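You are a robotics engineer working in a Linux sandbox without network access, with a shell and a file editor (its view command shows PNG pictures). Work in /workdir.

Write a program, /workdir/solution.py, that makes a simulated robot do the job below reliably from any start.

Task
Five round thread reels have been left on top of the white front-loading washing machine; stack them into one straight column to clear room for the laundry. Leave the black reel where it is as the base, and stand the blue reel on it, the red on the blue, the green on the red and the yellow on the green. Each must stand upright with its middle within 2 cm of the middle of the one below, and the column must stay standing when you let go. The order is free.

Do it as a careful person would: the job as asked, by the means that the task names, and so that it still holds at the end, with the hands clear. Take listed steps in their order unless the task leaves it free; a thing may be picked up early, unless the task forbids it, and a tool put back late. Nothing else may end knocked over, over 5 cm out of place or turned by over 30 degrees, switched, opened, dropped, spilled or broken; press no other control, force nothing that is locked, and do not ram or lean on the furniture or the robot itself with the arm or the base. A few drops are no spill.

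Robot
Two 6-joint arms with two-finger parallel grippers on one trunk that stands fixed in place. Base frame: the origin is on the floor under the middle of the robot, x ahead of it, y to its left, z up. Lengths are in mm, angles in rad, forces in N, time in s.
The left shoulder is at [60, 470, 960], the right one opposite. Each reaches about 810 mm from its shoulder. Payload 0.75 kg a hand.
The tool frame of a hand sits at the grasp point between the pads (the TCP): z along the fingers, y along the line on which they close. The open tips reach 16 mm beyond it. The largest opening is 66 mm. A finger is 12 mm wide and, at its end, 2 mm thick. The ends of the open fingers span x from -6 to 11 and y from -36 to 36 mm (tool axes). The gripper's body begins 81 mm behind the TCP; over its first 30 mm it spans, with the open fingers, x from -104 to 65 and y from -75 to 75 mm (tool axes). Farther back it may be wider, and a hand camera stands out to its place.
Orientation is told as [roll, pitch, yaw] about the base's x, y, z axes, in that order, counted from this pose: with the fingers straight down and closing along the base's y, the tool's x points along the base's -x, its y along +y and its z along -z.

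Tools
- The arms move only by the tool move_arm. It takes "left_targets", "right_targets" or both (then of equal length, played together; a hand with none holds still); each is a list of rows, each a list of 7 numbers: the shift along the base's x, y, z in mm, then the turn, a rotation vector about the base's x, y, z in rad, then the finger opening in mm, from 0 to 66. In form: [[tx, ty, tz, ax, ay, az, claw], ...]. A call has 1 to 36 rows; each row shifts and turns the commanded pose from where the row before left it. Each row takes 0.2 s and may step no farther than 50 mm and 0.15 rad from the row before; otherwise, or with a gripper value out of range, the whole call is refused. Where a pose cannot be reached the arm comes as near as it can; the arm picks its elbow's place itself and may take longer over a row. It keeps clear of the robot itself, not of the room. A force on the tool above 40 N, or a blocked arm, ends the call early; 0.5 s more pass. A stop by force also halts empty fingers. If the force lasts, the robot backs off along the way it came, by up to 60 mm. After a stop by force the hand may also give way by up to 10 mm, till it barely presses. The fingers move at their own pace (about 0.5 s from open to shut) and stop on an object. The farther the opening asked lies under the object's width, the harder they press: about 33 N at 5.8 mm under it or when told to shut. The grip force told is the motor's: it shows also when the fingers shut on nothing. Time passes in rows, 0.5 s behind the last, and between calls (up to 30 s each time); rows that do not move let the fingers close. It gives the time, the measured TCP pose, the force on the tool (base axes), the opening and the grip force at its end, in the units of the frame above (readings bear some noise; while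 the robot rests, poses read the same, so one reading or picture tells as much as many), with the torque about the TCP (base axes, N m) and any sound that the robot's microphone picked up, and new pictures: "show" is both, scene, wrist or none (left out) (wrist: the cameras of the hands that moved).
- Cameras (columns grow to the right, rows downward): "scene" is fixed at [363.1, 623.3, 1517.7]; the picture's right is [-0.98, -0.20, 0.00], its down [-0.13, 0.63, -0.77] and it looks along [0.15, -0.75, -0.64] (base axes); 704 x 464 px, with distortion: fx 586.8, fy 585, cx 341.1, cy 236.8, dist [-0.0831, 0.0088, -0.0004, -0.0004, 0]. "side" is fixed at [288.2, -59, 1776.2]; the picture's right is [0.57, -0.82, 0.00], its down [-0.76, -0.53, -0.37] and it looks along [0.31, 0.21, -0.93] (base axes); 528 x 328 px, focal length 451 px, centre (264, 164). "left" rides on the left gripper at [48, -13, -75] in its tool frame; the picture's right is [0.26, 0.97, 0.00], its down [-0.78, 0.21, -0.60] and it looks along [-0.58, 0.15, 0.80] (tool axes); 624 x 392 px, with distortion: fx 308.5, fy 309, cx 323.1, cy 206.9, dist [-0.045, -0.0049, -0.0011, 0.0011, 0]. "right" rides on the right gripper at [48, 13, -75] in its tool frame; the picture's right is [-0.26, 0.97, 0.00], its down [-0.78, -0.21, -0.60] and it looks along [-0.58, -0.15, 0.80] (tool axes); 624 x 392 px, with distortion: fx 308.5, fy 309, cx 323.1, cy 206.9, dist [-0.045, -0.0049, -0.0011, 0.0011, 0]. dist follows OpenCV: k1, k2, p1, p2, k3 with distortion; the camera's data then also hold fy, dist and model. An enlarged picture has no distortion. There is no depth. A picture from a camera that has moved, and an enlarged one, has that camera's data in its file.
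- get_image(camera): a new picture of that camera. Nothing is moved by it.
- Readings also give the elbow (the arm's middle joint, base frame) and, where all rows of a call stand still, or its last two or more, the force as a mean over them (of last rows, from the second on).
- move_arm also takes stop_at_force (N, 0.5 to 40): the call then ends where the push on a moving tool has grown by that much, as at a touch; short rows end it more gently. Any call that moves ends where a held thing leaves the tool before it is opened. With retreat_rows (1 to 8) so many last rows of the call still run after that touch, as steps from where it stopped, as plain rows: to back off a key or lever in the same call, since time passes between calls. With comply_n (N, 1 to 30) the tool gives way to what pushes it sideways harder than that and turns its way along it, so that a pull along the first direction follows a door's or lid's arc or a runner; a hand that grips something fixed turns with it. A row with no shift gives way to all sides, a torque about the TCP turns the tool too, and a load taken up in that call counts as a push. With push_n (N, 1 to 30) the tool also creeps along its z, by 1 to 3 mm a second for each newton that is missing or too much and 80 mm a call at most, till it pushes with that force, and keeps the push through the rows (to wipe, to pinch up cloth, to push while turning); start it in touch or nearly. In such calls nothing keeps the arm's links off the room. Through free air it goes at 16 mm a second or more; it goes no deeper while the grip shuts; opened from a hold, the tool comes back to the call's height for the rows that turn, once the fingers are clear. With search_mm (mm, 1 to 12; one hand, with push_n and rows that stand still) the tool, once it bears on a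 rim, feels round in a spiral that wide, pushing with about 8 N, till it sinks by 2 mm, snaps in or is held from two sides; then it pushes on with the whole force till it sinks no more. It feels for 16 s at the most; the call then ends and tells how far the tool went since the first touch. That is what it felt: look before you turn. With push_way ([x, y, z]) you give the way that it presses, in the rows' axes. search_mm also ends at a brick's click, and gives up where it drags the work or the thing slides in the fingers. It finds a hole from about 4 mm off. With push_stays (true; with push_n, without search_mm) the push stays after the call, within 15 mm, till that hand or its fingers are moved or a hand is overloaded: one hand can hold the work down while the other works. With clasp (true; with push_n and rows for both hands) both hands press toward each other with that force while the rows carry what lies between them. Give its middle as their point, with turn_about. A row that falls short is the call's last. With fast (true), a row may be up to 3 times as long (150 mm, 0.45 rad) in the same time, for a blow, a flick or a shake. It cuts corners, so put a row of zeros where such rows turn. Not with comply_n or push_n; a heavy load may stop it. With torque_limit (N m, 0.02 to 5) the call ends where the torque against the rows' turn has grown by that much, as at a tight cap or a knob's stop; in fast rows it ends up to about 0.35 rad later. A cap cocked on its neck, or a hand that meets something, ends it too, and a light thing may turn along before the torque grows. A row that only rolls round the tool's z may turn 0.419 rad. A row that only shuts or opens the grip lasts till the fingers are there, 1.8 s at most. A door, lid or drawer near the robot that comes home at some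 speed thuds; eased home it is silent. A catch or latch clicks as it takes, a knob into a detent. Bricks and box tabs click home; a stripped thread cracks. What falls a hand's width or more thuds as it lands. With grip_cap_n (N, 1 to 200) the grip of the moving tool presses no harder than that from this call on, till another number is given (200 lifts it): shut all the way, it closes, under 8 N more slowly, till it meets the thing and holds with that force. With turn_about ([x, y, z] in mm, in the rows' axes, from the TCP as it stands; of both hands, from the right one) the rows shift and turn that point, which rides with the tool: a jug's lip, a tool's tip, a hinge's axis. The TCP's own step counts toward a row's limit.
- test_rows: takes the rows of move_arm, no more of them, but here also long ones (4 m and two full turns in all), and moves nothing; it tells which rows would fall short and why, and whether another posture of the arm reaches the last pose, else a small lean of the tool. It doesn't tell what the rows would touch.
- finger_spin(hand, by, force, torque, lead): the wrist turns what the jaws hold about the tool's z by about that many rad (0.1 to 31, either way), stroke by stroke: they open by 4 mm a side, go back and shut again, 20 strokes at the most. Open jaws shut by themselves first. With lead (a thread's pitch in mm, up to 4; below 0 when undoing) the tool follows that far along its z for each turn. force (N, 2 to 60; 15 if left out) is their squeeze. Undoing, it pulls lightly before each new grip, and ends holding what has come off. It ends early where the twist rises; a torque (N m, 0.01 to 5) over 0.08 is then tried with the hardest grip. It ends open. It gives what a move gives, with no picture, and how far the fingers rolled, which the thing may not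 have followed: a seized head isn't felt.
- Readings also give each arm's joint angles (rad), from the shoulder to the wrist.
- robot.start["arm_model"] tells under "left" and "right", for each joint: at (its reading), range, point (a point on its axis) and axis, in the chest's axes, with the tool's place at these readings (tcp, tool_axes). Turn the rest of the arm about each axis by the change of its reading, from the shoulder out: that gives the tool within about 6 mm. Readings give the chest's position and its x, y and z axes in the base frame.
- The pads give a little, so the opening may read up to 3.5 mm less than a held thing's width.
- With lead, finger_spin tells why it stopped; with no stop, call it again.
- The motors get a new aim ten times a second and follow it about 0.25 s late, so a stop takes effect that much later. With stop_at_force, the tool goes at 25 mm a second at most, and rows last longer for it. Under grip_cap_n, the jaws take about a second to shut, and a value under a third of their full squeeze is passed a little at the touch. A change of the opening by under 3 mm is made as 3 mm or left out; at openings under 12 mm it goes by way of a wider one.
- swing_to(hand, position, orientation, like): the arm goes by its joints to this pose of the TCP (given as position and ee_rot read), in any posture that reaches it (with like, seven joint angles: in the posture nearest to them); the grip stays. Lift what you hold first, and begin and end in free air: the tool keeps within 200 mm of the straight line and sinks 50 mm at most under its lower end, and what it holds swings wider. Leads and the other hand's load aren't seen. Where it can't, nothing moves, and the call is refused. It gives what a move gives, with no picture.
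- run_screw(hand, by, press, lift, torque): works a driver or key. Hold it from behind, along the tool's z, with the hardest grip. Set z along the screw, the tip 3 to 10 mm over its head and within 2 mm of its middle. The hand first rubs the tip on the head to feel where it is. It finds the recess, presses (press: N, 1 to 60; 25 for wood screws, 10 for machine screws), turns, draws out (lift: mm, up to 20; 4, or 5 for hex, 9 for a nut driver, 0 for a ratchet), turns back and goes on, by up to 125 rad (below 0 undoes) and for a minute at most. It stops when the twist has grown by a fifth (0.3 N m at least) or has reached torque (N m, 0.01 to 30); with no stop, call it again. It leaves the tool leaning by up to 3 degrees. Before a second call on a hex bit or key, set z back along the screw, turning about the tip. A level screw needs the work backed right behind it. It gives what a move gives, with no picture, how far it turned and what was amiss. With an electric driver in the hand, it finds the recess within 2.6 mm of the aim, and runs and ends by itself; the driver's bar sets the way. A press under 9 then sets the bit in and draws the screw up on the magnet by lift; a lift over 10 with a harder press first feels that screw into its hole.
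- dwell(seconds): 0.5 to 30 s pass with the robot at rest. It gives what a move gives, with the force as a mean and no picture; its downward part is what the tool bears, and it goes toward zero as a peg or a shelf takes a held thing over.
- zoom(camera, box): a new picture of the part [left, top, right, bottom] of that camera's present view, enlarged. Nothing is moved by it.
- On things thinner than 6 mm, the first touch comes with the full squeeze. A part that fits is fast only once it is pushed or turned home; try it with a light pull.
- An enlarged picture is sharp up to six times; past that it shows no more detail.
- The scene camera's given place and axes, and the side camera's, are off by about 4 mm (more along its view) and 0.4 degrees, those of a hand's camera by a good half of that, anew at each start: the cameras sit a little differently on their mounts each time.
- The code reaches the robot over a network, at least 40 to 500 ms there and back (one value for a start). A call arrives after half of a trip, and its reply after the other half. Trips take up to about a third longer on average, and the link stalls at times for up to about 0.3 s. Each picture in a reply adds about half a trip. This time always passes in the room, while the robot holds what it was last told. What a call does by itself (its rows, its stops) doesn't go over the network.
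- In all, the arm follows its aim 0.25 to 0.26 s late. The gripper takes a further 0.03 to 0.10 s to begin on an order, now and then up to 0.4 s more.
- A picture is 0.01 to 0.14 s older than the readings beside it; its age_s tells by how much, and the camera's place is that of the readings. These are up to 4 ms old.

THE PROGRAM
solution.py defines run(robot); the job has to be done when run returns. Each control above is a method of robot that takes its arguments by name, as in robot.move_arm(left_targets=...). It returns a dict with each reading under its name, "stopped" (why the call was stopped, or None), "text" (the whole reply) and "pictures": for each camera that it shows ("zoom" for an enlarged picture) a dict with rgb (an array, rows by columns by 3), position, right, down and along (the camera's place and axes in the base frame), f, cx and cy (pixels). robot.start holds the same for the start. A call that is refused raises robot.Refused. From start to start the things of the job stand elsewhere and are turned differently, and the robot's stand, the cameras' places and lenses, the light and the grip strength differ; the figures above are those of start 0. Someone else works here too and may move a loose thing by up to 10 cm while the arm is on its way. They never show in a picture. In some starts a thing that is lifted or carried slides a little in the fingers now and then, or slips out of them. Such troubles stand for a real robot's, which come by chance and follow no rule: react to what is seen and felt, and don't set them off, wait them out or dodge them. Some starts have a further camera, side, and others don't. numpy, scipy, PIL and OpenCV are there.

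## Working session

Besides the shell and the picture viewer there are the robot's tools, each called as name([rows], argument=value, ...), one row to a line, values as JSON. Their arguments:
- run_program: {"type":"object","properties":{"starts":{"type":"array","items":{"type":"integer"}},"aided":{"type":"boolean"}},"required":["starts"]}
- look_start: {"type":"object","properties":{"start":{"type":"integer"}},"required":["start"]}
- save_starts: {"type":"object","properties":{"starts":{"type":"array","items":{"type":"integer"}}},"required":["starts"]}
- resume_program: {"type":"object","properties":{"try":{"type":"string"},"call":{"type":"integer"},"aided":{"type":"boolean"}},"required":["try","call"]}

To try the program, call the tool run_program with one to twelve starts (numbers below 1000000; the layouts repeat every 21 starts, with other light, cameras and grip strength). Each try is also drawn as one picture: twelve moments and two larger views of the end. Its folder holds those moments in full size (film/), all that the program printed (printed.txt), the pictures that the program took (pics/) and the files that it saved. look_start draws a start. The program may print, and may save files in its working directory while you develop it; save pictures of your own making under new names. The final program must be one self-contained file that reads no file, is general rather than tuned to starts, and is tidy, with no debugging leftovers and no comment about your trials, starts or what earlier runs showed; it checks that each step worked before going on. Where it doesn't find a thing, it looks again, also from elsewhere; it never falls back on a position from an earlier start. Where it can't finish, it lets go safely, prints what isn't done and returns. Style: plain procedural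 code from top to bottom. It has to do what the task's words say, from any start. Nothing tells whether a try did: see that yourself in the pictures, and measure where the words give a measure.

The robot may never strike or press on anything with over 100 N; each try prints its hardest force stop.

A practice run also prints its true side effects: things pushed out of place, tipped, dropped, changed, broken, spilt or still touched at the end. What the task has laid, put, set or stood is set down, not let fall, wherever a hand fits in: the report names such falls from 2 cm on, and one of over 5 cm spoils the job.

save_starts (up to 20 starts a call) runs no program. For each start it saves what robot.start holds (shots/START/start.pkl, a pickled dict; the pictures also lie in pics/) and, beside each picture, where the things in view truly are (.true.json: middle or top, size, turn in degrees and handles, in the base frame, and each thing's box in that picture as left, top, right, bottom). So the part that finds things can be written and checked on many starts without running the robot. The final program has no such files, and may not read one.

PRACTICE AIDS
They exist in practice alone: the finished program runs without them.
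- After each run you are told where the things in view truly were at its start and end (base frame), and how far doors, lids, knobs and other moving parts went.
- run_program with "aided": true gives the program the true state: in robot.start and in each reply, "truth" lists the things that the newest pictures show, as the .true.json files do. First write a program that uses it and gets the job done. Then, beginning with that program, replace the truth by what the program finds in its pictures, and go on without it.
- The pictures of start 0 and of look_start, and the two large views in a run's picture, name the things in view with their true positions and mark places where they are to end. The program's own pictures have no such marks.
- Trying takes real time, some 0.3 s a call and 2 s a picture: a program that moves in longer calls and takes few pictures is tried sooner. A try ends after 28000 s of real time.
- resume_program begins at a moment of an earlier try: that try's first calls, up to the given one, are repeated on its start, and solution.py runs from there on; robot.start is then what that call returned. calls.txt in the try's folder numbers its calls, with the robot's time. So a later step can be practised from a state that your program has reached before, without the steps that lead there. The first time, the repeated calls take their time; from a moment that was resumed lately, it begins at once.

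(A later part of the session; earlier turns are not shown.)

```bash
cd /workdir && cat src/5_job.py src/debug.py build.sh
```

```text
# ---------------------------------------------------------------- finding things

def search(picture, room, colour):
    """The likeliest places (centre, axis) of a reel in a picture, standing at any level or lying."""
    if room["top"] is None:
        found = reel_candidates(picture, colour, np.arange(*SPACE_Z, 40), [UP], 3)
    else:
        found = (reel_candidates(picture, colour, room["top"] + HEIGHT * (np.arange(5) + 0.5), [UP], 3)
                 + reel_candidates(picture, colour, [room["top"] + FLANGE],
                                   [heading(angle) for angle in np.arange(12) * np.pi / 12], 3))
    return [(centre, axis) for _, centre, axis in sorted(found, key=lambda candidate: -candidate[0])[:4]]


def confirm(picture, room, colour, centre, axis):
    """The reel's centre and axis if its outline fits there, at a height where a reel can rest; else None."""
    mask, eye = colour_mask(picture, colour), picture["position"]
    centres = eye + np.outer(np.linspace(0.85, 1.15, 11), centre - eye)
    centres = (centres[:, None] + grid((-3, 0, 3), (-3, 0, 3)) @ [picture["right"], picture["down"]]).reshape(-1, 3)
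    centre = centres[match_reels(picture, mask, centres, axis).argmax()]
    centre, axis, quality, _ = fit_reel(picture, mask, centre, axis, centre, 60, 0.03 if axis[2] else 0.15)
    if quality < 0.45:
        return None
    if is_upright((centre, axis)):
        axis = UP
    if room["top"] is None:
        return centre, axis
    if is_upright((centre, axis)):
        height = room["top"] + HEIGHT * (np.clip(np.floor((centre[2] - room["top"]) / HEIGHT), 0, 4) + 0.5)
    else:
        height, axis = room["top"] + FLANGE, unit(axis * [1, 1, 0])
    if abs(height - centre[2]) > 35:
        return None
    return eye + (centre - eye) * (height - eye[2]) / (centre[2] - eye[2]), axis


def find_from_fixed(robot, room, camera, picture, colour):
    """Find a reel in a fixed camera's picture and measure it in an enlarged one."""
    size = np.array(picture["rgb"].shape[1::-1])
    for centre, axis in search(picture, room, colour):
        corner = np.clip(project(picture, centre) - size / 10, 0, size - size / 5)
        box = [int(value) for value in (*corner, *(corner + size / 5))]
        reel = confirm(robot.zoom(camera=camera, box=box)["pictures"]["zoom"], room, colour, centre, axis)
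        if reel:
            return reel
    return None


def find_from_hands(robot, room, missing, last_seen):
    """Look over the top with the hands' cameras, beginning where the reels were last seen."""
    height = np.mean(SPACE_Z) if room["top"] is None else room["top"] + HEIGHT / 2
    sweep = [np.array([np.mean(SPACE_X), y, height]) for y in (0, 200, -200)]
    for point in [last_seen[colour][0] for colour in missing if colour in last_seen] + sweep:
        for arm in sorted(room["arms"], key=lambda arm: np.linalg.norm(point - arm["shoulder"])):
            if all(colour in room["reels"] for colour in missing):
                return
            if arm["held"]:
                continue
            way = heading(bearing(arm, point))
            distance = np.clip((point - arm["shoulder"]) @ way - 230, 330, 450)
            position = arm["shoulder"] + distance * way
            position[2] = max(point[2] + 110, height + 180)
            slope = np.arctan2(position[2] - point[2] + 30, np.linalg.norm((point - position)[:2]) + 80)
            travel(robot, room, arm, (position, grip_turn(UP, way, slope + 0.25)))
            picture = hand_picture(robot, arm)
            for colour in missing:
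                for centre, axis in search(picture, room, colour) if colour not in room["reels"] else ():
                    reel = confirm(picture, room, colour, centre, axis)
                    if reel:
                        room["reels"][colour] = reel
                        break
            park(robot, room, arm)


def survey(robot, room):
    """Find all reels that are not in a hand, and the cork."""
    held = [arm["held"]["colour"] for arm in room["arms"] if arm["held"]]
    last_seen, room["reels"], pictures = room["reels"], {}, {}
    for camera in room["cameras"]:
        missing = [colour for colour in ORDER[::-1] if colour not in held and colour not in room["reels"]]
        if missing or not room["corks"]:
            pictures[camera] = robot.get_image(camera=camera)["pictures"][camera]
        for colour in missing:
            reel = find_from_fixed(robot, room, camera, pictures[camera], colour)
            if reel:
                room["reels"][colour] = reel
    missing = [colour for colour in ORDER if colour not in held and colour not in room["reels"]]
    if missing:
        print("looking with the hands for:", ", ".join(missing))
        find_from_hands(robot, room, missing, last_seen)
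    if room["top"] is None and room["reels"]:
        heights = np.array([centre[2] for centre, _ in room["reels"].values()])
        room["top"] = np.median(heights[heights < heights.min() + 35]) - HEIGHT / 2
        survey(robot, room)
    elif room["top"] is not None:
        update_cork(robot, room, pictures)


def update_cork(robot, room, pictures):
    """Note where the cork stands; what only a hand's camera shows gets a wider margin."""
    others = [room["reels"][colour][0] for colour in ("yellow",) if colour in room["reels"]]
    for picture in pictures.values():
        cork = cork_in(picture, room["top"], others)
        if cork is not None:
            room["corks"] = [(cork, CORK_RADIUS + 4)]
            return
    if not room["corks"]:
        corks = [cork_in(hand_picture(robot, arm), room["top"], others) for arm in room["arms"]]
        room["corks"] = [(cork, CORK_RADIUS + 30) for cork in corks if cork is not None]


def something_moved(robot, room):
    """Whether the fixed camera now shows a loose reel, or the cork, elsewhere than it was."""
    picture = robot.get_image(camera="scene")["pictures"]["scene"]
    if room["corks"]:
        update_cork(robot, room, {"scene": picture})
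    for colour, (centre, axis) in room["reels"].items():
        if np.median(look_up(colour_mask(picture, "white"), project(picture, reel_shape(centre, axis) / 4 + 0.75 * centre))) > 0.5:
            nearby = centre + grid(*[np.arange(-9, 10, 3)] * 2, [0])
            if match_reels(picture, colour_mask(picture, colour), nearby, axis).max() < 0.2:
                return colour
    return None


def register(arm, picture, colour, reel, reach):
    """Find a reel of known place in the hand's picture, within reach of where the hand expects it,
    and correct the hand's place and tilt by it."""
    centre, axis = reel
    mask, steps = colour_mask(picture, colour), np.linspace(-reach, reach, 2 * int(reach / 2.2) + 1)
    offsets = grid(steps, steps, np.linspace(-reach, reach, 7))
    sight_line = unit(centre - picture["position"])
    sideways = unit(np.cross(axis, sight_line))
    centres = centre + offsets @ [sideways, np.cross(sight_line, sideways), sight_line]
    scores = match_reels(picture, mask, centres, axis) - 0.08 * np.linalg.norm(offsets, axis=1) / reach
    seen, seen_axis, quality, _ = fit_reel(picture, mask, centres[scores.argmax()], axis, centre, reach / 3, reach / 500)
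    if quality < 0.35 or np.linalg.norm(seen - centre) > 1.5 * reach:
        return False
    correction, position = turn_between(seen_axis, axis), hand_pose(arm)[0]
    arm["tilt"] = correction @ arm["tilt"]
    arm["shift"] = arm["shift"] + centre - position - correction @ (seen - position)
    return True


def measure_held(arm, picture):
    """Measure how the reel sits in the fingers, where it may have slid or turned."""
    held, (position, turn) = arm["held"], hand_pose(arm)
    mask, steps = colour_mask(picture, held["colour"]), np.arange(-20, 21, 2)
    offsets = grid(steps, (-3, 0, 3), steps)
    centres, options = position + (held["centre"] + offsets) @ turn.T, []
    for angle in np.linspace(-0.6, 0.6, 7):
        axis = turn @ rotation([0, angle, 0]) @ held["axis"]
        scores = match_reels(picture, mask, centres, axis) - 0.003 * np.linalg.norm(offsets, axis=1) - 0.1 * abs(angle)
        options.append((scores.max(), centres[scores.argmax()], axis))
    _, centre, axis = max(options, key=lambda option: option[0])
    centre, axis, quality, _ = fit_reel(picture, mask, centre, axis, centre, 10, 0.2)
    if quality < 0.35:
        raise Setback(f"the {held['colour']} reel is not seen in the fingers")
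    held["centre"], held["axis"] = turn.T @ (centre - position), turn.T @ axis


# ---------------------------------------------------------------- handling reels

def back_off(robot, arm):
    position, turn = hand_pose(arm)
    move(robot, arm, [(position - 75 * turn[:, 2] + 8 * UP, turn)], pace=8.0)


def park(robot, room, arm):
    if not arm["held"]:
        arm["grip"] = OPEN_WIDE
    travel(robot, room, arm, in_room(arm, arm["home"]))


def pick(robot, room, arm, colour, poses):
    """Close in on the reel under the eye of the hand's camera, grip it and lift it."""
    reel = room["reels"][colour]
    arm["grip"] = OPEN_TO_PICK
    travel(robot, room, arm, poses[0])
    if not register(arm, hand_picture(robot, arm), colour, reel, 45):
        raise Setback(f"the {colour} reel is not where it was")
    for step, (pose, reach) in enumerate(zip(poses, (14, 12, 8, 6))):
        for _ in range(3):
            settle(robot, arm, pose, 3.0 if step < 2 else 1.5)
            if not register(arm, hand_picture(robot, arm), colour, reel, reach):
                raise Setback(f"the {colour} reel is not where it was")
            miss = pose[1].T @ (hand_pose(arm)[0] - pose[0])
            if step < 3 or (abs(miss[1]) < 1.5 and np.linalg.norm(miss) < 3):
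                break
        moved = something_moved(robot, room) if step < 2 else None
        if moved:
            raise Setback(f"the {moved} reel is not where it was")
    position, turn = hand_pose(arm)
    set_grip(robot, arm, 2 * FLANGE + 6)
    set_grip(robot, arm, 0)
    if not 1.5 * THREAD < arm["opening"] < 2 * FLANGE + 4:
        set_grip(robot, arm, OPEN_TO_PICK)
        raise Setback(f"the fingers did not close on the {colour} reel")
    axis = turn.T @ reel[1]
    arm["held"] = {"colour": colour, "centre": turn.T @ (reel[0] - position), "axis": -np.sign(axis[0]) * axis}
    del room["reels"][colour]
    move(robot, arm, [(position + 25 * UP, turn), (poses[1][0] + 35 * UP, turn)], pace=8.0)
    measure_held(arm, hand_picture(robot, arm))


def foot_offset(arm, target):
    """How far the held reel's foot is beside its place, and its rim's lowest point above it."""
    position, turn = hand_pose(arm)
    axis = turn @ arm["held"]["axis"]
    offset = position + turn @ arm["held"]["centre"] - HEIGHT / 2 * axis - (target - HEIGHT / 2 * UP)
    return np.hypot(*offset[:2]), offset[2] - FLANGE * np.hypot(*axis[:2])


def let_go(robot, room, arm, place):
    colour, arm["held"] = arm["held"]["colour"], None
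    room["reels"][colour] = (place, UP)
    set_grip(robot, arm, 2 * FLANGE + 4)
    set_grip(robot, arm, OPEN_WIDE if place[2] > room["top"] + HEIGHT else OPEN_TO_PICK)
    if arm["opening"] < OPEN_TO_PICK - 6:
        raise Setback("the fingers did not open")


def stack(robot, room, arm, base, way):
    """Stand the held reel on the base reel, measuring one against the other all the way down."""
    held, reel = arm["held"], room["reels"][base]
    target = reel[0] + HEIGHT * UP

    def look(reach):
        picture = hand_picture(robot, arm)
        measure_held(arm, picture)
        if not register(arm, picture, base, reel, reach):
            raise Setback(f"the {base} reel is not where it was")

    travel(robot, room, arm, place_poses(held, target, way)[0])
    look(40)
    for step, reach in enumerate((14, 10, 7, 6)):
        settle(robot, arm, place_poses(held, target, way)[step], 3.0 if step == 0 else 1.2)
        look(reach)
    for _ in range(14):
        beside, gap = foot_offset(arm, target)
        if gap < 0.7 and beside < 3:
            let_go(robot, room, arm, target)
            return
        if beside > (1.5 if gap > 4 else 3):
            if gap < 4:
                position, turn = hand_pose(arm)
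                move(robot, arm, [(position + 7 * UP, turn)], pace=4.0)
            settle(robot, arm, place_pose(held, target, way, 0, 6), 0.8)
        else:
            position, turn = hand_pose(arm)
            move(robot, arm, [(position - (gap + 0.2 if gap < 3.5 else gap - 2.2) * UP, turn)], pace=1.5)
        look(5)
    raise Setback(f"the {held['colour']} reel could not be lined up with the {base} one")


def set_down(robot, room, arm, spot, way):
    """Stand the held reel on the top, lowering it till the hand sinks no more."""
    held = arm["held"]
    travel(robot, room, arm, place_poses(held, spot, way)[1])
    measure_held(arm, hand_picture(robot, arm))
    settle(robot, arm, place_pose(held, spot, way, 0, 22), 2.0)
    measure_held(arm, hand_picture(robot, arm))
    settle(robot, arm, place_pose(held, spot, way, 0, 12), 2.0)
    stalls, lead = 0, arm["lead"]
    for _ in range(18):
        position, turn = hand_pose(arm)
        move(robot, arm, [(position - 2.5 * UP, turn)], pace=4.0)
        stalls = stalls + 1 if position[2] - hand_pose(arm)[0][2] < 1.0 else 0
        if stalls == 0:
            lead = arm["lead"]
        elif stalls == 2:
            let_go(robot, room, arm, spot)
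            arm["lead"] = lead
            return
    raise Setback("the top was not felt under the reel")


def column_height(room):
    """How many reels, from the black one up, stand as they should."""
    below = None
    for level, colour in enumerate(ORDER):
        reel = room["reels"].get(colour)
        if not reel or not is_upright(reel) or abs(reel[0][2] - room["top"] - HEIGHT * (level + 0.5)) > HEIGHT / 2:
            return level
        if below is not None and np.linalg.norm((reel[0] - below)[:2]) > FLANGE:
            return level
        below = reel[0]
    return len(ORDER)


def deliver(robot, room, arm, level, spot):
    """Stack the held reel if it is the next one and this arm can; else stand it on a free spot."""
    held = arm["held"]
    if spot is None and level > 0 and held["colour"] == ORDER[level]:
        rating, way = best_place(room, arm, held, room["reels"][ORDER[level - 1]][0] + HEIGHT * UP)
        if rating > -np.inf:
            stack(robot, room, arm, ORDER[level - 1], way)
            return
    for spot in ([] if spot is None else [spot]) + free_spots(room, held["colour"]):
        rating, way = best_place(room, arm, held, spot)
        if rating > -np.inf:
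            set_down(robot, room, arm, spot, way)
            return
    raise Setback(f"there is no place to stand the {held['colour']} reel")


def run(robot):
    arms = [new_arm(robot.start, name) for name in ("left", "right")]
    room = {"arms": arms, "top": None, "reels": {}, "corks": [], "ground": None,
            "cameras": [name for name in ("scene", "side") if name in robot.start["pictures"]]}
    for _ in range(12):
        survey(robot, room)
        if room["ground"] is None:
            room["ground"] = Delaunay([centre[:2] for centre, _ in room["reels"].values()], qhull_options="QJ")
        level = column_height(room)
        if level == len(ORDER):
            print("done: the five reels stand in one column")
            return
        arm, spot = next((arm for arm in arms if arm["held"]), None), None
        try:
            if arm is None:
                target = room["reels"][ORDER[level - 1]][0] + HEIGHT * UP
                arm, poses, goal = plan_carry(room, ORDER[level], target)
                spot = None if goal is target else goal
                pick(robot, room, arm, ORDER[level], poses)
            deliver(robot, room, arm, level, spot)
        except Setback as setback:
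            print(setback)
        if arm:
            back_off(robot, arm)
            park(robot, room, arm)


# ======== DEBUG
import time as _time, traceback as _tb
np.set_printoptions(suppress=True, precision=1, linewidth=200)
_TILES=[]; _N=[0]; _LABEL=['']
def _wrap(name):
    def deco(f):
        old=globals()[name]
        globals()[name]=lambda *a,**k: f(old,*a,**k)
    return deco
@_wrap('fit_reel')
def _(old,picture,mask,start,axis,*a):
    r=old(picture,mask,start,axis,*a)
    im=np.ascontiguousarray(picture['rgb'][:,:,::-1]).copy()
    px=project(picture,outline(picture['position'],r[0],r[1],0.1)[0])
    for p in px[::2]: cv2.circle(im,(int(round(p[0])),int(round(p[1]))),1,(255,0,255),-1)
    c=np.clip(px.mean(0),[110,110],np.array(im.shape[1::-1])-110).astype(int)
    im=cv2.resize(im[c[1]-110:c[1]+110,c[0]-110:c[0]+110],(176,176),interpolation=cv2.INTER_AREA)
    cv2.putText(im,'%d q%.2f v%.2f'%(len(_TILES),r[2],r[3]),(2,170),0,0.45,(0,255,255),1)
    _TILES.append(im); _LABEL[0]='#%d q%.2f v%.2f'%(len(_TILES)-1,r[2],r[3])
    return r
@_wrap('confirm')
def _(old,picture,room,colour,c,a):
    r=old(picture,room,colour,c,a)
    if r is None or room['top'] is None: print('   confirm',colour,_LABEL[0],c,None if r is None else r[0])
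    return r
@_wrap('survey')
def _(old,robot,room):
    old(robot,room); print('SURVEY top %.1f'%(room['top'] or 0),{k:(v[0].round(1).tolist()+([] if v[1][2] else v[1].round(2).tolist())) for k,v in room['reels'].items()},[(c.round().tolist(),r) for c,r in room['corks']])
@_wrap('register')
def _(old,arm,picture,colour,reel,reach):
    s,t=arm['shift'],arm['tilt']; r=old(arm,picture,colour,reel,reach)
    print('   reg',colour,reach,r,_LABEL[0],'dshift',arm['shift']-s,'shift',arm['shift'],'tilt',np.degrees(Rotation.from_matrix(arm['tilt']).as_rotvec()))
    return r
@_wrap('measure_held')
def _(old,arm,picture):
    try: old(arm,picture)
    finally:
        h=arm['held']; print('   held',_LABEL[0],h['centre'],'pitch %.1f roll %.1f'%(np.degrees(np.arcsin(-h['axis'][2])),np.degrees(h['axis'][1])),'open',arm['opening'])
@_wrap('move')
def _(old,robot,arm,poses,pace=14.0):
    p0=hand_pose(arm)[0]; old(robot,arm,poses,pace); p,R=hand_pose(arm)
    print('      move',arm['name'][0],len(poses),'by',poses[-1][0]-p0,'err',p-poses[-1][0],np.degrees(Rotation.from_matrix(R@poses[-1][1].T).as_rotvec()),'lead',(arm['lead']*1e3).round(),'band',(arm['band']*1e3).round()[[0,1,2,4]],'wrist',arm['joints'][3:])
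@_wrap('foot_offset')
def _(old,arm,target):
    r=old(arm,target); print('   FOOT beside %.1f gap %.1f'%r); return r
@_wrap('plan_carry')
def _(old,room,colour,target):
    t=_time.process_time(); arm,poses,goal=old(room,colour,target); z=poses[-1][1][:,2]
    print('PLAN',colour,arm['name'],'pitch %.0f swing %.0f'%(np.degrees(np.arcsin(-z[2])),np.degrees(np.arctan2(z[1],z[0])-bearing(arm,poses[-1][0]))),'direct' if goal is target else 'RELAY',goal,'rate %.1f'%rate(arm,poses,hand_shape(OPEN_TO_PICK),obstacles(room,arm,colour),room['top']),'cpu %.1f'%(_time.process_time()-t))
    return arm,poses,goal
class _Robot:
    def __init__(s,r): s._r=r; s.start=r.start; s.Refused=r.Refused
    def __getattr__(s,n):
        def call(**k):
            r=getattr(s._r,n)(**k); _N[0]+=1
            odd=[l for l in r['text'].split('\n') if not l.startswith(('t:','left_','right_','chest','left joints','right joints')) and 'times; it has' not in l]
            if n=='move_arm' and (r['stopped'] or odd): print('!!! call',_N[0],'t',r.get('t'),r['stopped'],odd)
            if _N[0]==1: print(n,list(r),r['text'][:200])
            return r
        return call
@_wrap('run')
def _(old,robot):
    try: old(_Robot(robot))
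    except Exception: print('CRASH',_tb.format_exc())
    finally:
        T=_TILES+[np.zeros((176,176,3),np.uint8)]*(-len(_TILES)%60)
        for b in range(0,len(T),60):
            cv2.imwrite('fits%d.jpg'%(b//60),np.vstack([np.hstack(T[b+i:b+i+10]) for i in range(0,60,10)]))
#!/bin/sh
cd /workdir; cat src/1_head.py src/2_vision.py src/3_arm.py src/4_plan.py src/5_job.py > solution.py
[ "$1" = debug ] && cat src/debug.py >> solution.py
python3 -c "import ast;ast.parse(open('/workdir/solution.py').read())"
```

```bash
cd /workdir && ls runs runs/005_start0 && cat runs/005_start0/printed.txt | cut -c1-260
```

```text
runs:
003_start0
004_start0
004_start3
004_start8
005_start0

runs/005_start0:
calls.txt
film
film.png
fits0.jpg
pics
printed.txt
solution.py
get_image ['stopped', 'text', 'taken', 'pictures'] taken
   confirm yellow #0 q0.79 v1.00 [ 645. -105.  900.] [ 652.3 -125.1  882. ]
   confirm green #1 q0.92 v1.00 [645. 216. 860.] [636.7 227.7 881.4]
   confirm red #2 q0.97 v1.00 [513. -24. 940.] [527.8 -90.  879.8]
   confirm blue #3 q0.92 v1.00 [522. 210. 860.] [516.6 224.  881.4]
   confirm black #4 q0.90 v1.00 [582.  57. 900.] [589.2  35.6 878.7]
SURVEY top 853.9 {'yellow': [652.9, -126.5, 881.4], 'green': [636.6, 227.7, 881.4], 'red': [527.4, -88.2, 881.4], 'blue': [516.6, 224.0, 881.4], 'black': [588.2, 38.1, 881.4]} [([477.0, -150.0, 869.0], 18.0)]
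SURVEY top 853.9 {'yellow': [652.9, -126.5, 881.4], 'green': [636.6, 227.7, 881.4], 'red': [527.4, -88.2, 881.4], 'blue': [516.6, 224.0, 881.4], 'black': [588.2, 38.1, 881.4]} [([477.0, -150.0, 869.0], 18.0)]
PLAN blue left pitch 45 swing -20 direct [588.2  38.1 936.4] rate 24.0 cpu 0.3
      move l 1 by [140.8 124.3 -94.2] err [-2.5  1.6  0.1] [-0.8  0.9 -0.4] lead [-14.  -2.  -2.  21. -27. -18.] band [ 7. 40. 14.  7.] wrist [-0.8  0.6  1.2]
   reg blue 45 True #10 q0.91 v1.00 dshift [-11.4   5.2   2.6] shift [-11.4   5.2   2.6] tilt [ 3.3 -2.7  0. ]
      move l 1 by [13.9 -6.8 -2.7] err [-1.   0.1 -6.8] [0.4 0.9 0. ] lead [-12.   7.  -3.  13. -26. -12.] band [ 7. 33. 16.  8.] wrist [-0.8  0.7  1.2]
      move l 1 by [ 1.  -0.1  6.8] err [0.6 0.4 1.6] [-0.  -0.1 -0.2] lead [-15.   7.   1.  12. -32. -14.] band [ 7. 32. 16.  8.] wrist [-0.8  0.7  1.2]
   reg blue 14 True #11 q0.93 v1.00 dshift [ 0.4  0.5 -0.9] shift [-11.    5.7   1.7] tilt [ 3.4 -2.6 -0. ]
      move l 1 by [ 36.7 -43.2 -50.7] err [-1.6 -0.5 -2.5] [ 0.2  0.2 -0.2] lead [-13.   9.  -2.  12. -32. -18.] band [ 7. 32. 16.  8.] wrist [-1.1  0.5  1.4]
   reg blue 12 True #12 q0.91 v1.00 dshift [ 1.1 -1.2  0.1] shift [-9.9  4.5  1.7] tilt [ 3.6 -2.4 -0. ]
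      move l 1 by [ 19.3 -19.4 -25.9] err [ 0.1 -0.2 -1.1] [0.1 0.5 0.1] lead [-12.  13.   3.  -8. -35.   7.] band [ 7. 32. 16.  8.] wrist [-1.2  0.5  1.5]
   reg blue 8 True #13 q0.94 v1.00 dshift [ 0.6 -0.4 -0.2] shift [-9.3  4.1  1.6] tilt [ 3.9 -2.1 -0. ]
      move l 1 by [ 11.1 -12.6 -16.4] err [-1.7  0.3 -0.8] [ 0.2 -0.3  0.3] lead [ -7.   8.  -9.  12. -21. -13.] band [ 7. 32. 16.  8.] wrist [-1.3  0.4  1.6]
      move l 1 by [ 1.7 -0.3  0.8] err [ 0.7  0.4 -0.3] [ 0.  -0.2  0.3] lead [ -7.   8. -11.  20. -16. -17.] band [ 7. 32. 16. 10.] wrist [-1.3  0.4  1.6]
   reg blue 6 True #14 q0.85 v1.00 dshift [ 0.8 -0.1 -0.1] shift [-8.6  4.   1.5] tilt [ 3.6 -2.3 -0. ]
      move l 2 by [-33.7  34.6  79.5] err [2.4 0.6 1.5] [-0.4 -0.1 -0.3] lead [-14.  13.  -3.  30. -26. -30.] band [ 7. 32. 16. 10.] wrist [-1.   0.6  1.3]
   held #15 q0.58 v1.00 [ 2.1  3.1 -0.5] pitch 43.3 roll 1.4 open 29.8
      move l 1 by [  21.8 -161.1   33.9] err [-2.  -4.9  1.6] [-1.  -0.6 -0.9] lead [-10.  11. -11.  30.  -1. -30.] band [ 7. 32. 16. 10.] wrist [-0.1  0.4  0.1]
   held #16 q0.66 v1.00 [1.9 3.2 0.1] pitch 42.2 roll 2.2 open 29.8
   reg black 40 True #17 q0.89 v0.57 dshift [-1.6 -6.1  7.8] shift [-10.2  -2.    9.3] tilt [ 3. -3.  0.]
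      move l 1 by [  3.   11.3 -13.2] err [-1.3 -2.4  1.5] [-0.3  0.2 -0.5] lead [ -9.  10.  -8.  30.  -5. -30.] band [ 8. 32. 18. 10.] wrist [-0.1  0.4  0.1]
      move l 1 by [ 1.3  2.4 -1.5] err [-0.8 -2.   1.4] [-0.6  0.1 -0.6] lead [-11.  10.  -8.  30.  -3. -30.] band [ 8. 32. 18. 10.] wrist [-0.1  0.4  0.1]
   held #18 q0.54 v1.00 [ 2.   3.2 -0.4] pitch 43.2 roll 1.5 open 29.8
   reg black 14 True #19 q0.89 v0.74 dshift [-0.9 -0.4 -0.7] shift [-11.1  -2.4   8.5] tilt [ 3.  -3.2  0. ]
      move l 1 by [ 52.5 -39.1 -25.9] err [-2.1 -1.9 -1.5] [-0.3 -0.1 -0.3] lead [ -8.   8. -19.  30.  12. -30.] band [ 8. 32. 18. 10.] wrist [-0.1  0.5  0.1]
      move l 1 by [2.1 1.9 1.5] err [-0.4 -0.9  0.5] [ 0.1  0.6 -0.2] lead [ -8.  13.  -6.  30.  -7. -30.] band [ 8. 32. 18. 10.] wrist [-0.1  0.5  0.1]
   held #20 q0.61 v1.00 [ 2.   3.4 -0.6] pitch 44.0 roll 1.1 open 29.8
   reg black 10 True #21 q0.82 v0.46 dshift [ 2.1  3.1 -1.2] shift [-9.   0.7  7.3] tilt [ 2.8 -3.1  0. ]
      move l 1 by [ 16.2 -17.  -16. ] err [-1.6 -1.4 -0.8] [-0.5 -0.1 -0.3] lead [ -7.   8. -21.  30.  11. -30.] band [ 7. 32. 18. 10.] wrist [-0.1  0.6  0.1]
      move l 1 by [1.6 1.4 0.8] err [ 0.3  0.5 -0.7] [-0.   0.2 -0. ] lead [ -9.  10. -19.  30.   9. -30.] band [ 7. 32. 18. 10.] wrist [-0.1  0.6  0.1]
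   held #22 q0.70 v1.00 [ 1.8  2.8 -0.4] pitch 43.5 roll 1.2 open 29.8
   reg black 7 True #23 q0.78 v0.43 dshift [ 0.6  1.1 -0.1] shift [-8.4  1.8  7.2] tilt [ 2.7 -3.   0. ]
      move l 1 by [ 8.5 -8.6 -8.3] err [-3.3 -1.1 -1.5] [ 0.   0.5 -0.2] lead [ -7.   7. -27.  30.   6. -30.] band [ 5. 32. 18. 10.] wrist [-0.1  0.6  0. ]
      move l 1 by [3.3 1.1 1.5] err [-0.5 -1.8  1.3] [-0.3 -0.2 -0.2] lead [ -5.   6. -27.  30.  10. -30.] band [ 5. 32. 18.  7.] wrist [-0.1  0.6  0. ]
      move l 1 by [ 0.5  1.8 -1.3] err [ 1.2 -0.4  2.4] [-0.3 -0.2  0. ] lead [ -6.   6. -27.  30.  10. -30.] band [ 5. 32. 18.  7.] wrist [-0.1  0.6  0. ]
      move l 1 by [-1.2  0.4 -2.4] err [-0.3 -0.6  1.4] [-0.1  0.1  0.1] lead [ -5.   6. -23.  29.  10. -30.] band [ 5. 32. 18.  7.] wrist [-0.1  0.6  0. ]
   held #24 q0.69 v1.00 [ 1.9  3.1 -0. ] pitch 42.3 roll 1.8 open 29.8
   reg black 6 True #25 q0.73 v0.39 dshift [-0.2  0.2  0.1] shift [-8.7  2.   7.3] tilt [ 2.6 -3.   0. ]
   FOOT beside 0.8 gap 6.8
      move l 1 by [ 0.   0.  -4.6] err [-0.2 -0.5 -1.8] [0.1 0.2 0. ] lead [ -5.  10. -19.  29.   7. -28.] band [ 5. 32. 18.  7.] wrist [-0.1  0.6  0. ]
   held #26 q0.69 v1.00 [ 2.   2.9 -0.7] pitch 43.8 roll 1.1 open 29.8
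   reg black 5 True #27 q0.79 v0.49 dshift [-0.9  0.4  0.6] shift [-9.6  2.4  8. ] tilt [ 2.6 -3.   0. ]
   FOOT beside 1.9 gap 1.7
      move l 1 by [ 0.   0.  -1.9] err [0.7 0.  1.7] [-0.1 -0.3 -0.1] lead [ -5.   9. -19.  29.   9. -30.] band [ 5. 32. 18.  7.] wrist [-0.1  0.6  0. ]
   held #28 q0.70 v1.00 [ 2.2  2.9 -0.3] pitch 42.3 roll 1.7 open 29.8
   reg black 5 True #29 q0.70 v0.48 dshift [-1.   0.3  0.5] shift [-10.6   2.8   8.5] tilt [ 2.5 -2.9  0. ]
   FOOT beside 2.7 gap 1.3
      move l 1 by [ 0.   0.  -1.5] err [ 0.2 -0.2  1.5] [-0.2  0.   0. ] lead [ -5.   8. -17.  29.   9. -30.] band [ 5. 32. 18.  7.] wrist [-0.1  0.6  0. ]
   held #30 q0.66 v1.00 [ 2.2  2.8 -0.6] pitch 43.2 roll 1.3 open 29.8
   reg black 5 True #31 q0.74 v0.48 dshift [-0.4  0.3  0.2] shift [-11.    3.1   8.7] tilt [ 2.4 -2.9  0. ]
   FOOT beside 2.7 gap 1.8
      move l 1 by [ 0.  0. -2.] err [ 0.  -0.1  2. ] [-0.1 -0.1  0. ] lead [ -5.   5. -16.  29.   7. -29.] band [ 5. 32. 18.  7.] wrist [-0.1  0.6  0. ]
   held #32 q0.72 v1.00 [ 2.   2.9 -0. ] pitch 42.4 roll 1.7 open 29.8
   reg black 5 True #33 q0.67 v0.48 dshift [ 0.4  0.  -0.4] shift [-10.6   3.1   8.3] tilt [ 2.4 -2.9  0. ]
   FOOT beside 2.2 gap 1.1
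      move l 1 by [ 0.   0.  -1.3] err [ 0.2 -0.1  1.3] [-0.1 -0.1  0.1] lead [ -5.   4. -15.  29.   7. -29.] band [ 5. 32. 18.  7.] wrist [-0.1  0.6  0. ]
   held #34 q0.71 v1.00 [ 1.7  3.  -0.5] pitch 43.6 roll 1.2 open 29.8
   reg black 5 True #35 q0.74 v0.48 dshift [-0.5  0.2 -0.2] shift [-11.    3.3   8.1] tilt [ 2.4 -2.9  0. ]
   FOOT beside 1.9 gap 1.6
      move l 1 by [ 0.   0.  -1.8] err [ 0.3 -0.3  1.8] [-0.1 -0.1 -0.1] lead [ -5.   3. -12.  29.   6. -30.] band [ 5. 32. 18.  7.] wrist [-0.1  0.6  0. ]
   held #36 q0.64 v1.00 [ 2.   3.1 -0.3] pitch 43.7 roll 1.1 open 29.8
   reg black 5 True #37 q0.69 v0.47 dshift [ 0.8 -0.5 -0.5] shift [-10.3   2.8   7.7] tilt [ 2.5 -3.   0. ]
   FOOT beside 1.1 gap 0.7
      move l 1 by [ 0.   0.  -0.9] err [ 0.1 -0.1  1. ] [-0.2 -0.1  0. ] lead [ -5.   1. -14.  29.   9. -30.] band [ 5. 32. 18.  7.] wrist [-0.1  0.6  0. ]
   held #38 q0.70 v1.00 [ 1.9  3.  -0.3] pitch 43.5 roll 1.0 open 29.8
   reg black 5 True #39 q0.71 v0.47 dshift [ 0.1 -0.  -0.2] shift [-10.2   2.8   7.5] tilt [ 2.6 -3.   0. ]
   FOOT beside 1.2 gap 0.7
      move l 1 by [-42.6  33.8  59.7] err [  1.6  -0.8 -10.8] [0.5 1.  0. ] lead [ -5.  24.  -3.  30.   2. -30.] band [ 5. 32. 18.  7.] wrist [-0.1  0.6  0.1]
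      move l 1 by [-247.2  110.9  101.6] err [0.9 5.5 7.5] [ 0.3 -2.2  1.4] lead [ 1.  0. -8. -2.  2. -1.] band [ 5. 32. 18.  7.] wrist [ 0.   1.6 -0.9]
SURVEY top 853.9 {'yellow': [652.9, -126.6, 881.4], 'green': [636.7, 227.7, 881.4], 'red': [527.4, -88.2, 881.4], 'blue': [590.6, 36.4, 936.4], 'black': [589.2, 37.4, 881.4]} [([477.0, -150.0, 869.0], 18.0)]
PLAN red left pitch 40 swing 0 direct [590.6  36.4 991.4] rate 24.0 cpu 0.4
      move l 1 by [ 163.2 -194.2 -109.2] err [ 0.1  0.6 -7.4] [-0.1  1.3  0. ] lead [ -6.  11.  -9.  28.  -1. -19.] band [ 5. 32. 18.  7.] wrist [-0.2  0.6  0.1]
   reg red 45 True #45 q0.90 v1.00 dshift [-2.5  0.2 -2. ] shift [-12.7   3.    5.4] tilt [ 1.7 -4.1  0.1]
      move l 1 by [ 2.4 -0.8  9.4] err [-0.4 -0.7  1. ] [-0.1 -0.1 -0.3] lead [ -6.  10.  -9.  30.   0. -27.] band [ 5. 32. 18.  8.] wrist [-0.1  0.7  0.1]
   reg red 14 True #46 q0.85 v1.00 dshift [0.5 0.2 0.2] shift [-12.2   3.3   5.7] tilt [ 1.8 -4.1  0.1]
      move l 1 by [ 33.8 -40.  -55.4] err [-1.2 -0.7 -1. ] [-0.   0.1 -0.5] lead [ -6.  11. -11.  30.   1. -30.] band [ 5. 32. 18.  8.] wrist [-0.2  0.4  0.1]
   reg red 12 True #47 q0.90 v1.00 dshift [-0.7 -0.4  0.1] shift [-12.9   2.9   5.8] tilt [ 2.1 -4.   0.1]
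      move l 1 by [ 21.6 -22.4 -24.8] err [-1.9  0.4 -1.3] [ 0.1  0.3 -0.2] lead [ -6.   7. -21.  30.   2. -30.] band [ 5. 32. 18.  9.] wrist [-0.2  0.5  0.1]
      move l 1 by [ 1.9 -0.4  1.3] err [-1.6 -0.7 -0.7] [-0.2  0.4 -0.1] lead [ -6.   7. -24.  30.   2. -30.] band [ 5. 32. 18.  9.] wrist [-0.2  0.5  0.1]
      move l 1 by [1.6 0.7 0.7] err [-0.8 -1.6  1.9] [-0.5  0.2 -0.3] lead [ -6.   7. -22.  30.   2. -30.] band [ 5. 32. 18.  9.] wrist [-0.2  0.5  0.1]
      move l 1 by [ 0.8  1.6 -1.9] err [-1.6  0.2 -2.8] [ 0.1  0.3 -0.3] lead [ -6.   7. -27.  30.   4. -30.] band [ 5. 32. 13.  9.] wrist [-0.2  0.5  0.1]
   reg red 8 True #48 q0.90 v1.00 dshift [1.2 0.5 0.1] shift [-11.7   3.3   5.8] tilt [ 2.2 -3.8  0.1]
      move l 1 by [ 12.7 -15.3 -13.4] err [ 0.2 -0.5  0.7] [-0.4 -0.  -0.2] lead [ -7.   6. -29.  30.   9. -30.] band [ 5. 32. 14.  9.] wrist [-0.1  0.5  0.1]
   reg red 6 True #49 q0.90 v1.00 dshift [ 1.8 -0.1 -0.3] shift [-9.9  3.3  5.5] tilt [ 2.2 -3.9  0.1]
!!! call 90 t 119.4 stopped in row 9 (left hand): the force on the tool passed its limit at 40 N (the readings are from after the stop); the commanded pose is now the measured one ['stops so far: 1, the hardest at 40 N', 'stopped in row 9 (left hand): the forc
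the left arm was stopped: stopped in row 9 (left hand): the force on the tool passed its limit at 40 N (the readings are from after the stop); the commanded pose is now the measured one
!!! call 91 t 121.1 stopped in row 5 (left hand): the force on the tool passed its limit at 40 N (the readings are from after the stop); the commanded pose is now the measured one ['stops so far: 2, the hardest at 40 N', 'stopped in row 5 (left hand): the forc
CRASH Traceback (most recent call last):
  File "solution.py", line 992, in _
    try: old(_Robot(robot))
         ~~~^^^^^^^^^^^^^^^
  File "solution.py", line 926, in run
    back_off(robot, arm)
    ~~~~~~~~^^^^^^^^^^^^
  File "solution.py", line 762, in back_off
    move(robot, arm, [(position - 75 * turn[:, 2] + 8 * UP, turn)], pace=8.0)
    ~~~~^^^^^^^^^^^^^^^^^^^^^^^^^^^^^^^^^^^^^^^^^^^^^^^^^^^^^^^^^^^^^^^^^^^^^
  File "solution.py", line 937, in <lambda>
    globals()[name]=lambda *a,**k: f(old,*a,**k)
                                   ~^^^^^^^^^^^^
  File "solution.py", line 970, in _
    p0=hand_pose(arm)[0]; old(robot,arm,poses,pace); p,R=hand_pose(arm)
                          ~~~^^^^^^^^^^^^^^^^^^^^^^
  File "solution.py", line 370, in move
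    send(robot, arm, rows)
    ~~~~^^^^^^^^^^^^^^^^^^
  File "solution.py", line 349, in send
    raise Setback(f"the {arm['name']} arm was stopped: {reply['stopped']}")
<run_path>.Setback: the left arm was stopped: stopped in row 5 (left hand): the force on the tool passed its limit at 40 N (the readings are from after the stop); the commanded pose is now the measured one
```

```bash
cd /workdir && tail -22 runs/005_start0/calls.txt | cut -c1-420; ls runs/005_start0/film runs/005_start0/pics | tail -30
```

```text
70 90.1 s zoom
71 91.0 s zoom
72 93.3 s zoom
73 98.1 s move_arm
74 98.3 s get_image
75 100.1 s move_arm
76 100.2 s get_image
77 100.7 s get_image
78 104.0 s move_arm
79 104.2 s get_image
80 104.7 s get_image
81 107.2 s move_arm
82 108.5 s move_arm
83 109.8 s move_arm
84 111.1 s move_arm
85 111.3 s get_image
86 113.9 s move_arm
87 114.1 s get_image
88 115.7 s move_arm
89 117.0 s move_arm
90 119.4 s move_arm
91 121.1 s move_arm
069_left.json
069_left.png
072_left.json
072_left.png
078_scene.json
078_scene.png
079_zoom.json
079_zoom.png
080_zoom.json
080_zoom.png
081_zoom.json
081_zoom.png
082_zoom.json
082_zoom.png
083_zoom.json
083_zoom.png
086_left.json
086_left.png
089_left.json
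089_left.png
090_scene.json
090_scene.png
092_left.json
092_left.png
093_scene.json
093_scene.png
099_left.json
099_left.png
101_left.json
101_left.png
```

View /workdir/runs/005_start0/film.png

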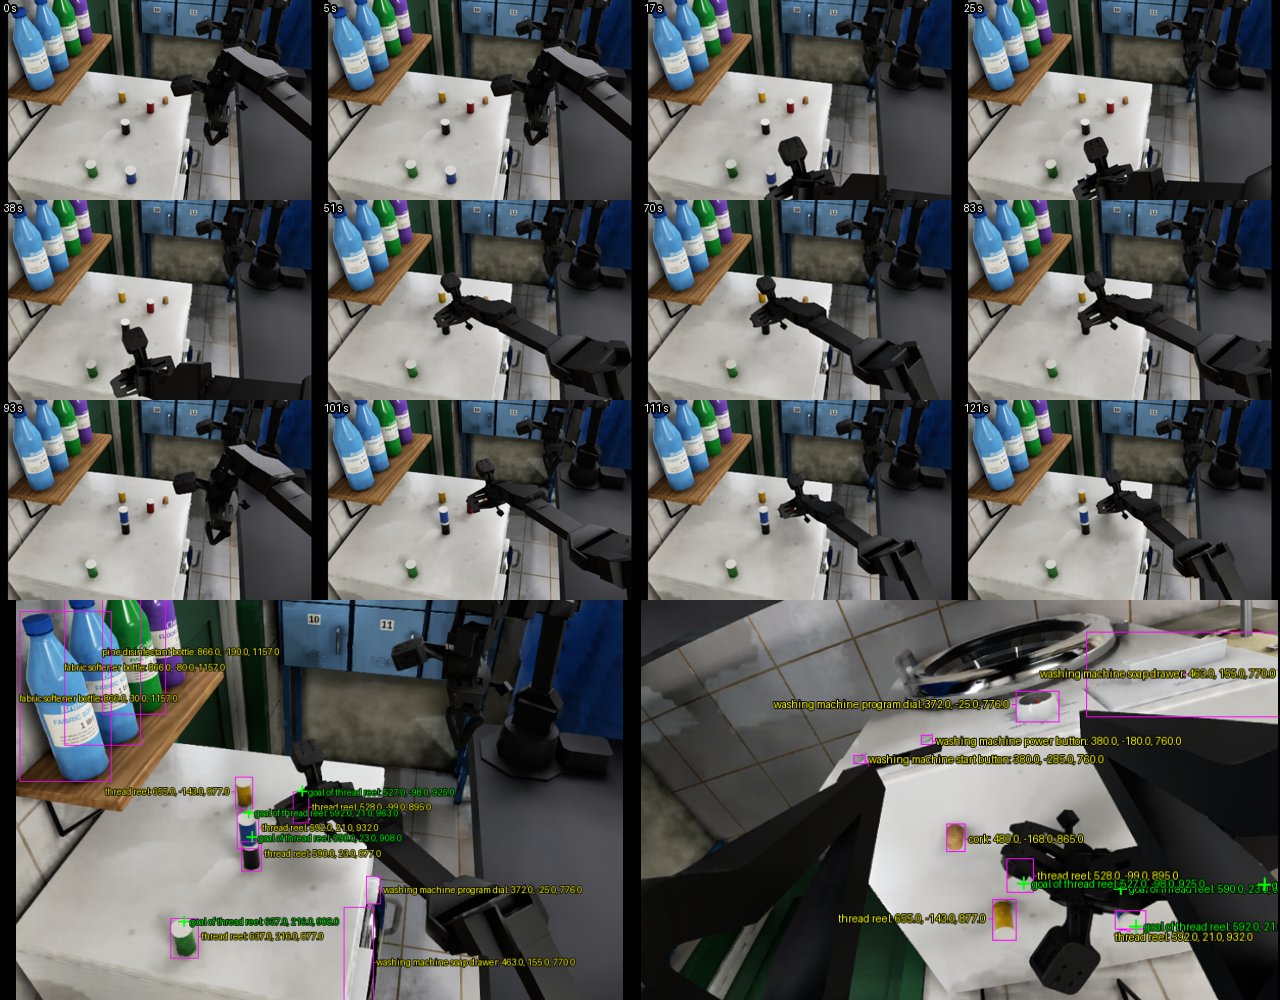

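```bash
cd /workdir && python3 - <<'E'
import pickle
s=pickle.load(open('shots/0/start.pkl','rb'))
print(s['arm_model']['left'])
print([k for k in s])
E
cat > /tmp/probe1.py <<'E'
import numpy as np
np.set_printoptions(suppress=True,precision=1,linewidth=200)
def run(robot):
    s=robot.start
    def show(tag,r):
        print(tag,'p',np.array(r['left_position']),'F',np.array(r['left_ft_force']),'T',r['left_ft_torque'],'q',r['left_joint angles'],r['stopped'] and r['stopped'][:40])
    show('start',s)
    p=np.array(s['left_position']); u=p-[60,470,0]; u[2]=0; u/=np.linalg.norm(u)
    print('radial',u*100)
    def go(tag,d,n):
        for i in range(n):
            show(tag,robot.move_arm(left_targets=[[*map(float,d),0,0,0,0]]))
    z=np.array([0,0,1.])
    go('up',8*z,7)
    go('in',-3*u,8)
    go('out',3*u,7)
    go('down',-5*z,5)
    go('in',-3*u,5)
    go('in',-15*u,5)
    go('up',8*z,4)
    go('out',10*u,7)
E
cp /tmp/probe1.py solution.py
```

```text
{'at': [0.86987, 0.09338, 0.0, 1.41581, 0.00052, 1.6455, 0.86795], 'range': [[-3.05433, 3.05433], [-1.81514, 1.22173], [0.0, 0.0], [0.03491, 3.10669], [-3.05433, 3.05433], [-1.8326, 2.19911], [-3.05433, 3.05433]], 'point': [[60.0, 470.0, -48.0], [60.0, 470.0, 0.0], [60.0, 470.0, 0.0], [116.3, 403.3, 293.1], [245.0, 250.7, 305.5], [309.4, 174.4, 311.6], [308.5, 175.5, 206.9]], 'axis': [[0.0, 0.0, -1.0], [0.7643, 0.6449, 0.0], [0.0, 0.0, 0.0], [0.7643, 0.6449, 0.0], [-0.6437, 0.7628, -0.0616], [0.7643, 0.6449, -0.0005], [0.0087, -0.0096, 0.9999]], 'slides': [False, False, False, False, False, False, False], 'tcp': [307.7, 176.4, 111.9], 'tool_axes': [[-1.0, 0.0011, 0.0079], [0.0012, 1.0, 0.0096], [-0.0079, 0.0096, -0.9999]]}
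['stopped', 'text', 't', 'left_position', 'left_ee_rot', 'left_ft_force', 'left_ft_torque', 'left_opening', 'left_grip_force', 'left_joint angles', 'left_elbow', 'right_position', 'right_ee_rot', 'right_ft_force', 'right_ft_torque', 'right_opening', 'right_grip_force', 'right_joint angles', 'right_elbow', 'chest position', 'chest axes', 'pictures', 'arm_model']
```

resume_program(try="005_start0", call=89)

```text
start 0: the program ran to its end; ended at 162 s after 48 calls; force stops 2, the hardest at 40 N; side effects: reel7 is still touched; picture: runs/006_start0/film.png
truly, at the start (base frame, mm): thread reel middle [516.0, 212.0, 877.0], turned -73.0 degrees; thread reel middle [589.0, 24.0, 877.0], turned -98.0 degrees; thread reel middle [528.0, -104.0, 877.0], turned 92.0 degrees; thread reel middle [637.0, 216.0, 877.0], turned 111.0 degrees; thread reel middle [655.0, -143.0, 877.0], turned -61.0 degrees; cork middle [480.0, -168.0, 865.0], turned -90.0 degrees; washing machine soap drawer middle [463.0, 155.0, 770.0], slid to 0.0 (shut 0.0, open 200.0); washing machine program dial middle [372.0, -25.0, 776.0], turned to 0.0 degrees (shut 0.0, open 315.0); washing machine power button middle [380.0, -180.0, 760.0], slid to -0.0 (shut 0.0, open 2.0); washing machine start button middle [380.0, -285.0, 760.0], slid to -0.0 (shut 0.0, open 2.0)
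truly, at the end (base frame, mm): thread reel middle [592.0, 21.0, 932.0], turned -60.0 degrees; thread reel middle [590.0, 23.0, 877.0], turned -97.0 degrees; thread reel middle [516.0, -84.0, 900.0], turned 90.0 degrees; thread reel middle [637.0, 216.0, 877.0], turned 111.0 degrees; thread reel middle [655.0, -143.0, 877.0], turned -61.0 degrees; cork middle [480.0, -168.0, 865.0], turned -90.0 degrees; washing machine program dial middle [372.0, -25.0, 776.0], turned to 0.0 degrees (shut 0.0, open 315.0); washing machine power button middle [380.0, -180.0, 760.0], slid to -0.0 (shut 0.0, open 2.0); washing machine soap drawer middle [463.0, 155.0, 770.0], slid to 0.0 (shut 0.0, open 200.0); washing machine start button middle [380.0, -285.0, 760.0], slid to -0.0 (shut 0.0, open 2.0); fabric softener bottle middle [866.0, -80.0, 1157.0], turned -89.0 degrees; pine disinfectant bottle middle [866.0, -190.0, 1157.0], turned -82.0 degrees; fabric softener bottle middle [866.0, 30.0, 1157.0], turned -96.0 degrees
truly, parts that move: washing machine soap drawer slides from 0 (shut) to 200 (open) mm: 0 at the start, 0 to 0 on the way, 0 at the end; washing machine program dial turns from 0 (shut) to 315 (open) degrees: 0 at the start, 0 to 0 on the way, 0 at the end; washing machine power button slides from 0 (shut) to 2 (open) mm: -0 at the start, -0 to -0 on the way, -0 at the end; washing machine start button slides from 0 (shut) to 2 (open) mm: -0 at the start, -0 to -0 on the way, -0 at the end; spin dryer lid turns from 0 (shut) to 92 (open) degrees: -0 at the start, -0 to -0 on the way, -0 at the end; spin dryer lock lever turns from 0 (shut) to 60 (open) degrees: -0 at the start, -0 to -0 on the way, -0 at the end; washing machine door turns from 0 (shut) to 130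 (open) degrees: 0 at the start, 0 to 0 on the way, 0 at the end
056] None
in p [536.6 -89.8 876.5] F [ 23.4 -25.4   7. ] T [0.22, 0.04, -0.03] q [0.846, 1.061, 0.0, 0.658, 0.126, 0.593, -0.065] None
in p [534.8 -87.7 876.4] F [ 22.6 -25.6   7.7] T [0.31, 0.11, -0.08] q [0.846, 1.04, 0.0, 0.7, 0.129, 0.574, -0.072] None
in p [532.3 -84.8 876.4] F [ 22.6 -24.4   7.4] T [0.32, 0.14, -0.07] q [0.846, 1.016, 0.0, 0.745, 0.134, 0.552, -0.077] None
in p [531.1 -83.  876.5] F [ 22.2 -25.4   7. ] T [0.42, 0.22, -0.09] q [0.846, 1.004, 0.0, 0.77, 0.138, 0.539, -0.08] None
in p [521.5 -72.1 876.4] F [ 18.5 -21.8   6.7] T [0.47, 0.22, -0.09] q [0.846, 0.929, 0.0, 0.92, 0.159, 0.468, -0.105] None
in p [511.7 -61.1 876.2] F [ 17.6 -19.8   6.8] T [0.38, 0.13, -0.09] q [0.845, 0.862, 0.0, 1.045, 0.182, 0.407, -0.131] None
in p [502.4 -50.2 876.1] F [ 17.3 -18.    5.8] T [0.35, 0.08, -0.14] q [0.845, 0.806, 0.0, 1.154, 0.204, 0.356, -0.157] None
in p [492.6 -38.5 876.1] F [ 17.  -17.3   5. ] T [0.39, 0.15, -0.15] q [0.845, 0.754, 0.0, 1.255, 0.234, 0.311, -0.19] None
in p [482.9 -27.6 876.1] F [ 15.5 -16.7   4.8] T [0.26, 0.01, -0.18] q [0.845, 0.707, 0.0, 1.346, 0.276, 0.269, -0.236] None
up p [481.6 -26.1 876. ] F [ 8.  -8.1 -1.2] T [-0.42, -0.47, 0.07] q [0.845, 0.702, 0.0, 1.351, 0.265, 0.276, -0.223] None
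up p [480.  -24.2 876.5] F [ 7.3 -7.8 -3.3] T [-0.39, -0.44, 0.1] q [0.845, 0.696, 0.0, 1.351, 0.25, 0.297, -0.204] None
up p [478.2 -22.4 876.9] F [ 7.4 -5.7 -5.2] T [-0.36, -0.36, 0.06] q [0.845, 0.691, 0.0, 1.353, 0.236, 0.316, -0.188] None
up p [476.3 -20.4 876.9] F [ 0.8 -1.6 -8.1] T [-0.33, -0.3, 0.07] q [0.845, 0.686, 0.0, 1.351, 0.223, 0.34, -0.175] None
out p [483.6 -28.8 896.8] F [-13.3  14.   -0.5] T [-0.3, -0.23, 0.06] q [0.845, 0.686, 0.0, 1.295, 0.208, 0.368, -0.157] None
out p [490.4 -36.4 899.9] F [-15.1  18.4   0.4] T [-0.32, -0.26, 0.07] q [0.845, 0.714, 0.0, 1.232, 0.19, 0.396, -0.138] None
out p [496.9 -44.1 899.7] F [-17.1  18.7  -0.3] T [-0.29, -0.27, 0.06] q [0.845, 0.752, 0.0, 1.162, 0.176, 0.428, -0.124] None
out p [504.  -52.2 899.5] F [-17.5  20.   -0.3] T [-0.35, -0.27, 0.07] q [0.845, 0.794, 0.0, 1.084, 0.164, 0.464, -0.11] None
out p [510.2 -59.3 899.7] F [-19.   20.4  -0.8] T [-0.32, -0.26, 0.04] q [0.845, 0.833, 0.0, 1.009, 0.154, 0.501, -0.098] None
out p [516.7 -67.1 898.6] F [-19.1  22.   -0.9] T [-0.33, -0.21, 0.05] q [0.845, 0.881, 0.0, 0.92, 0.143, 0.541, -0.087] None
out p [522.7 -74.3 899.2] F [-21.5  23.4  -1.1] T [-0.3, -0.22, 0.03] q [0.845, 0.929, 0.0, 0.826, 0.134, 0.588, -0.075] None
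```

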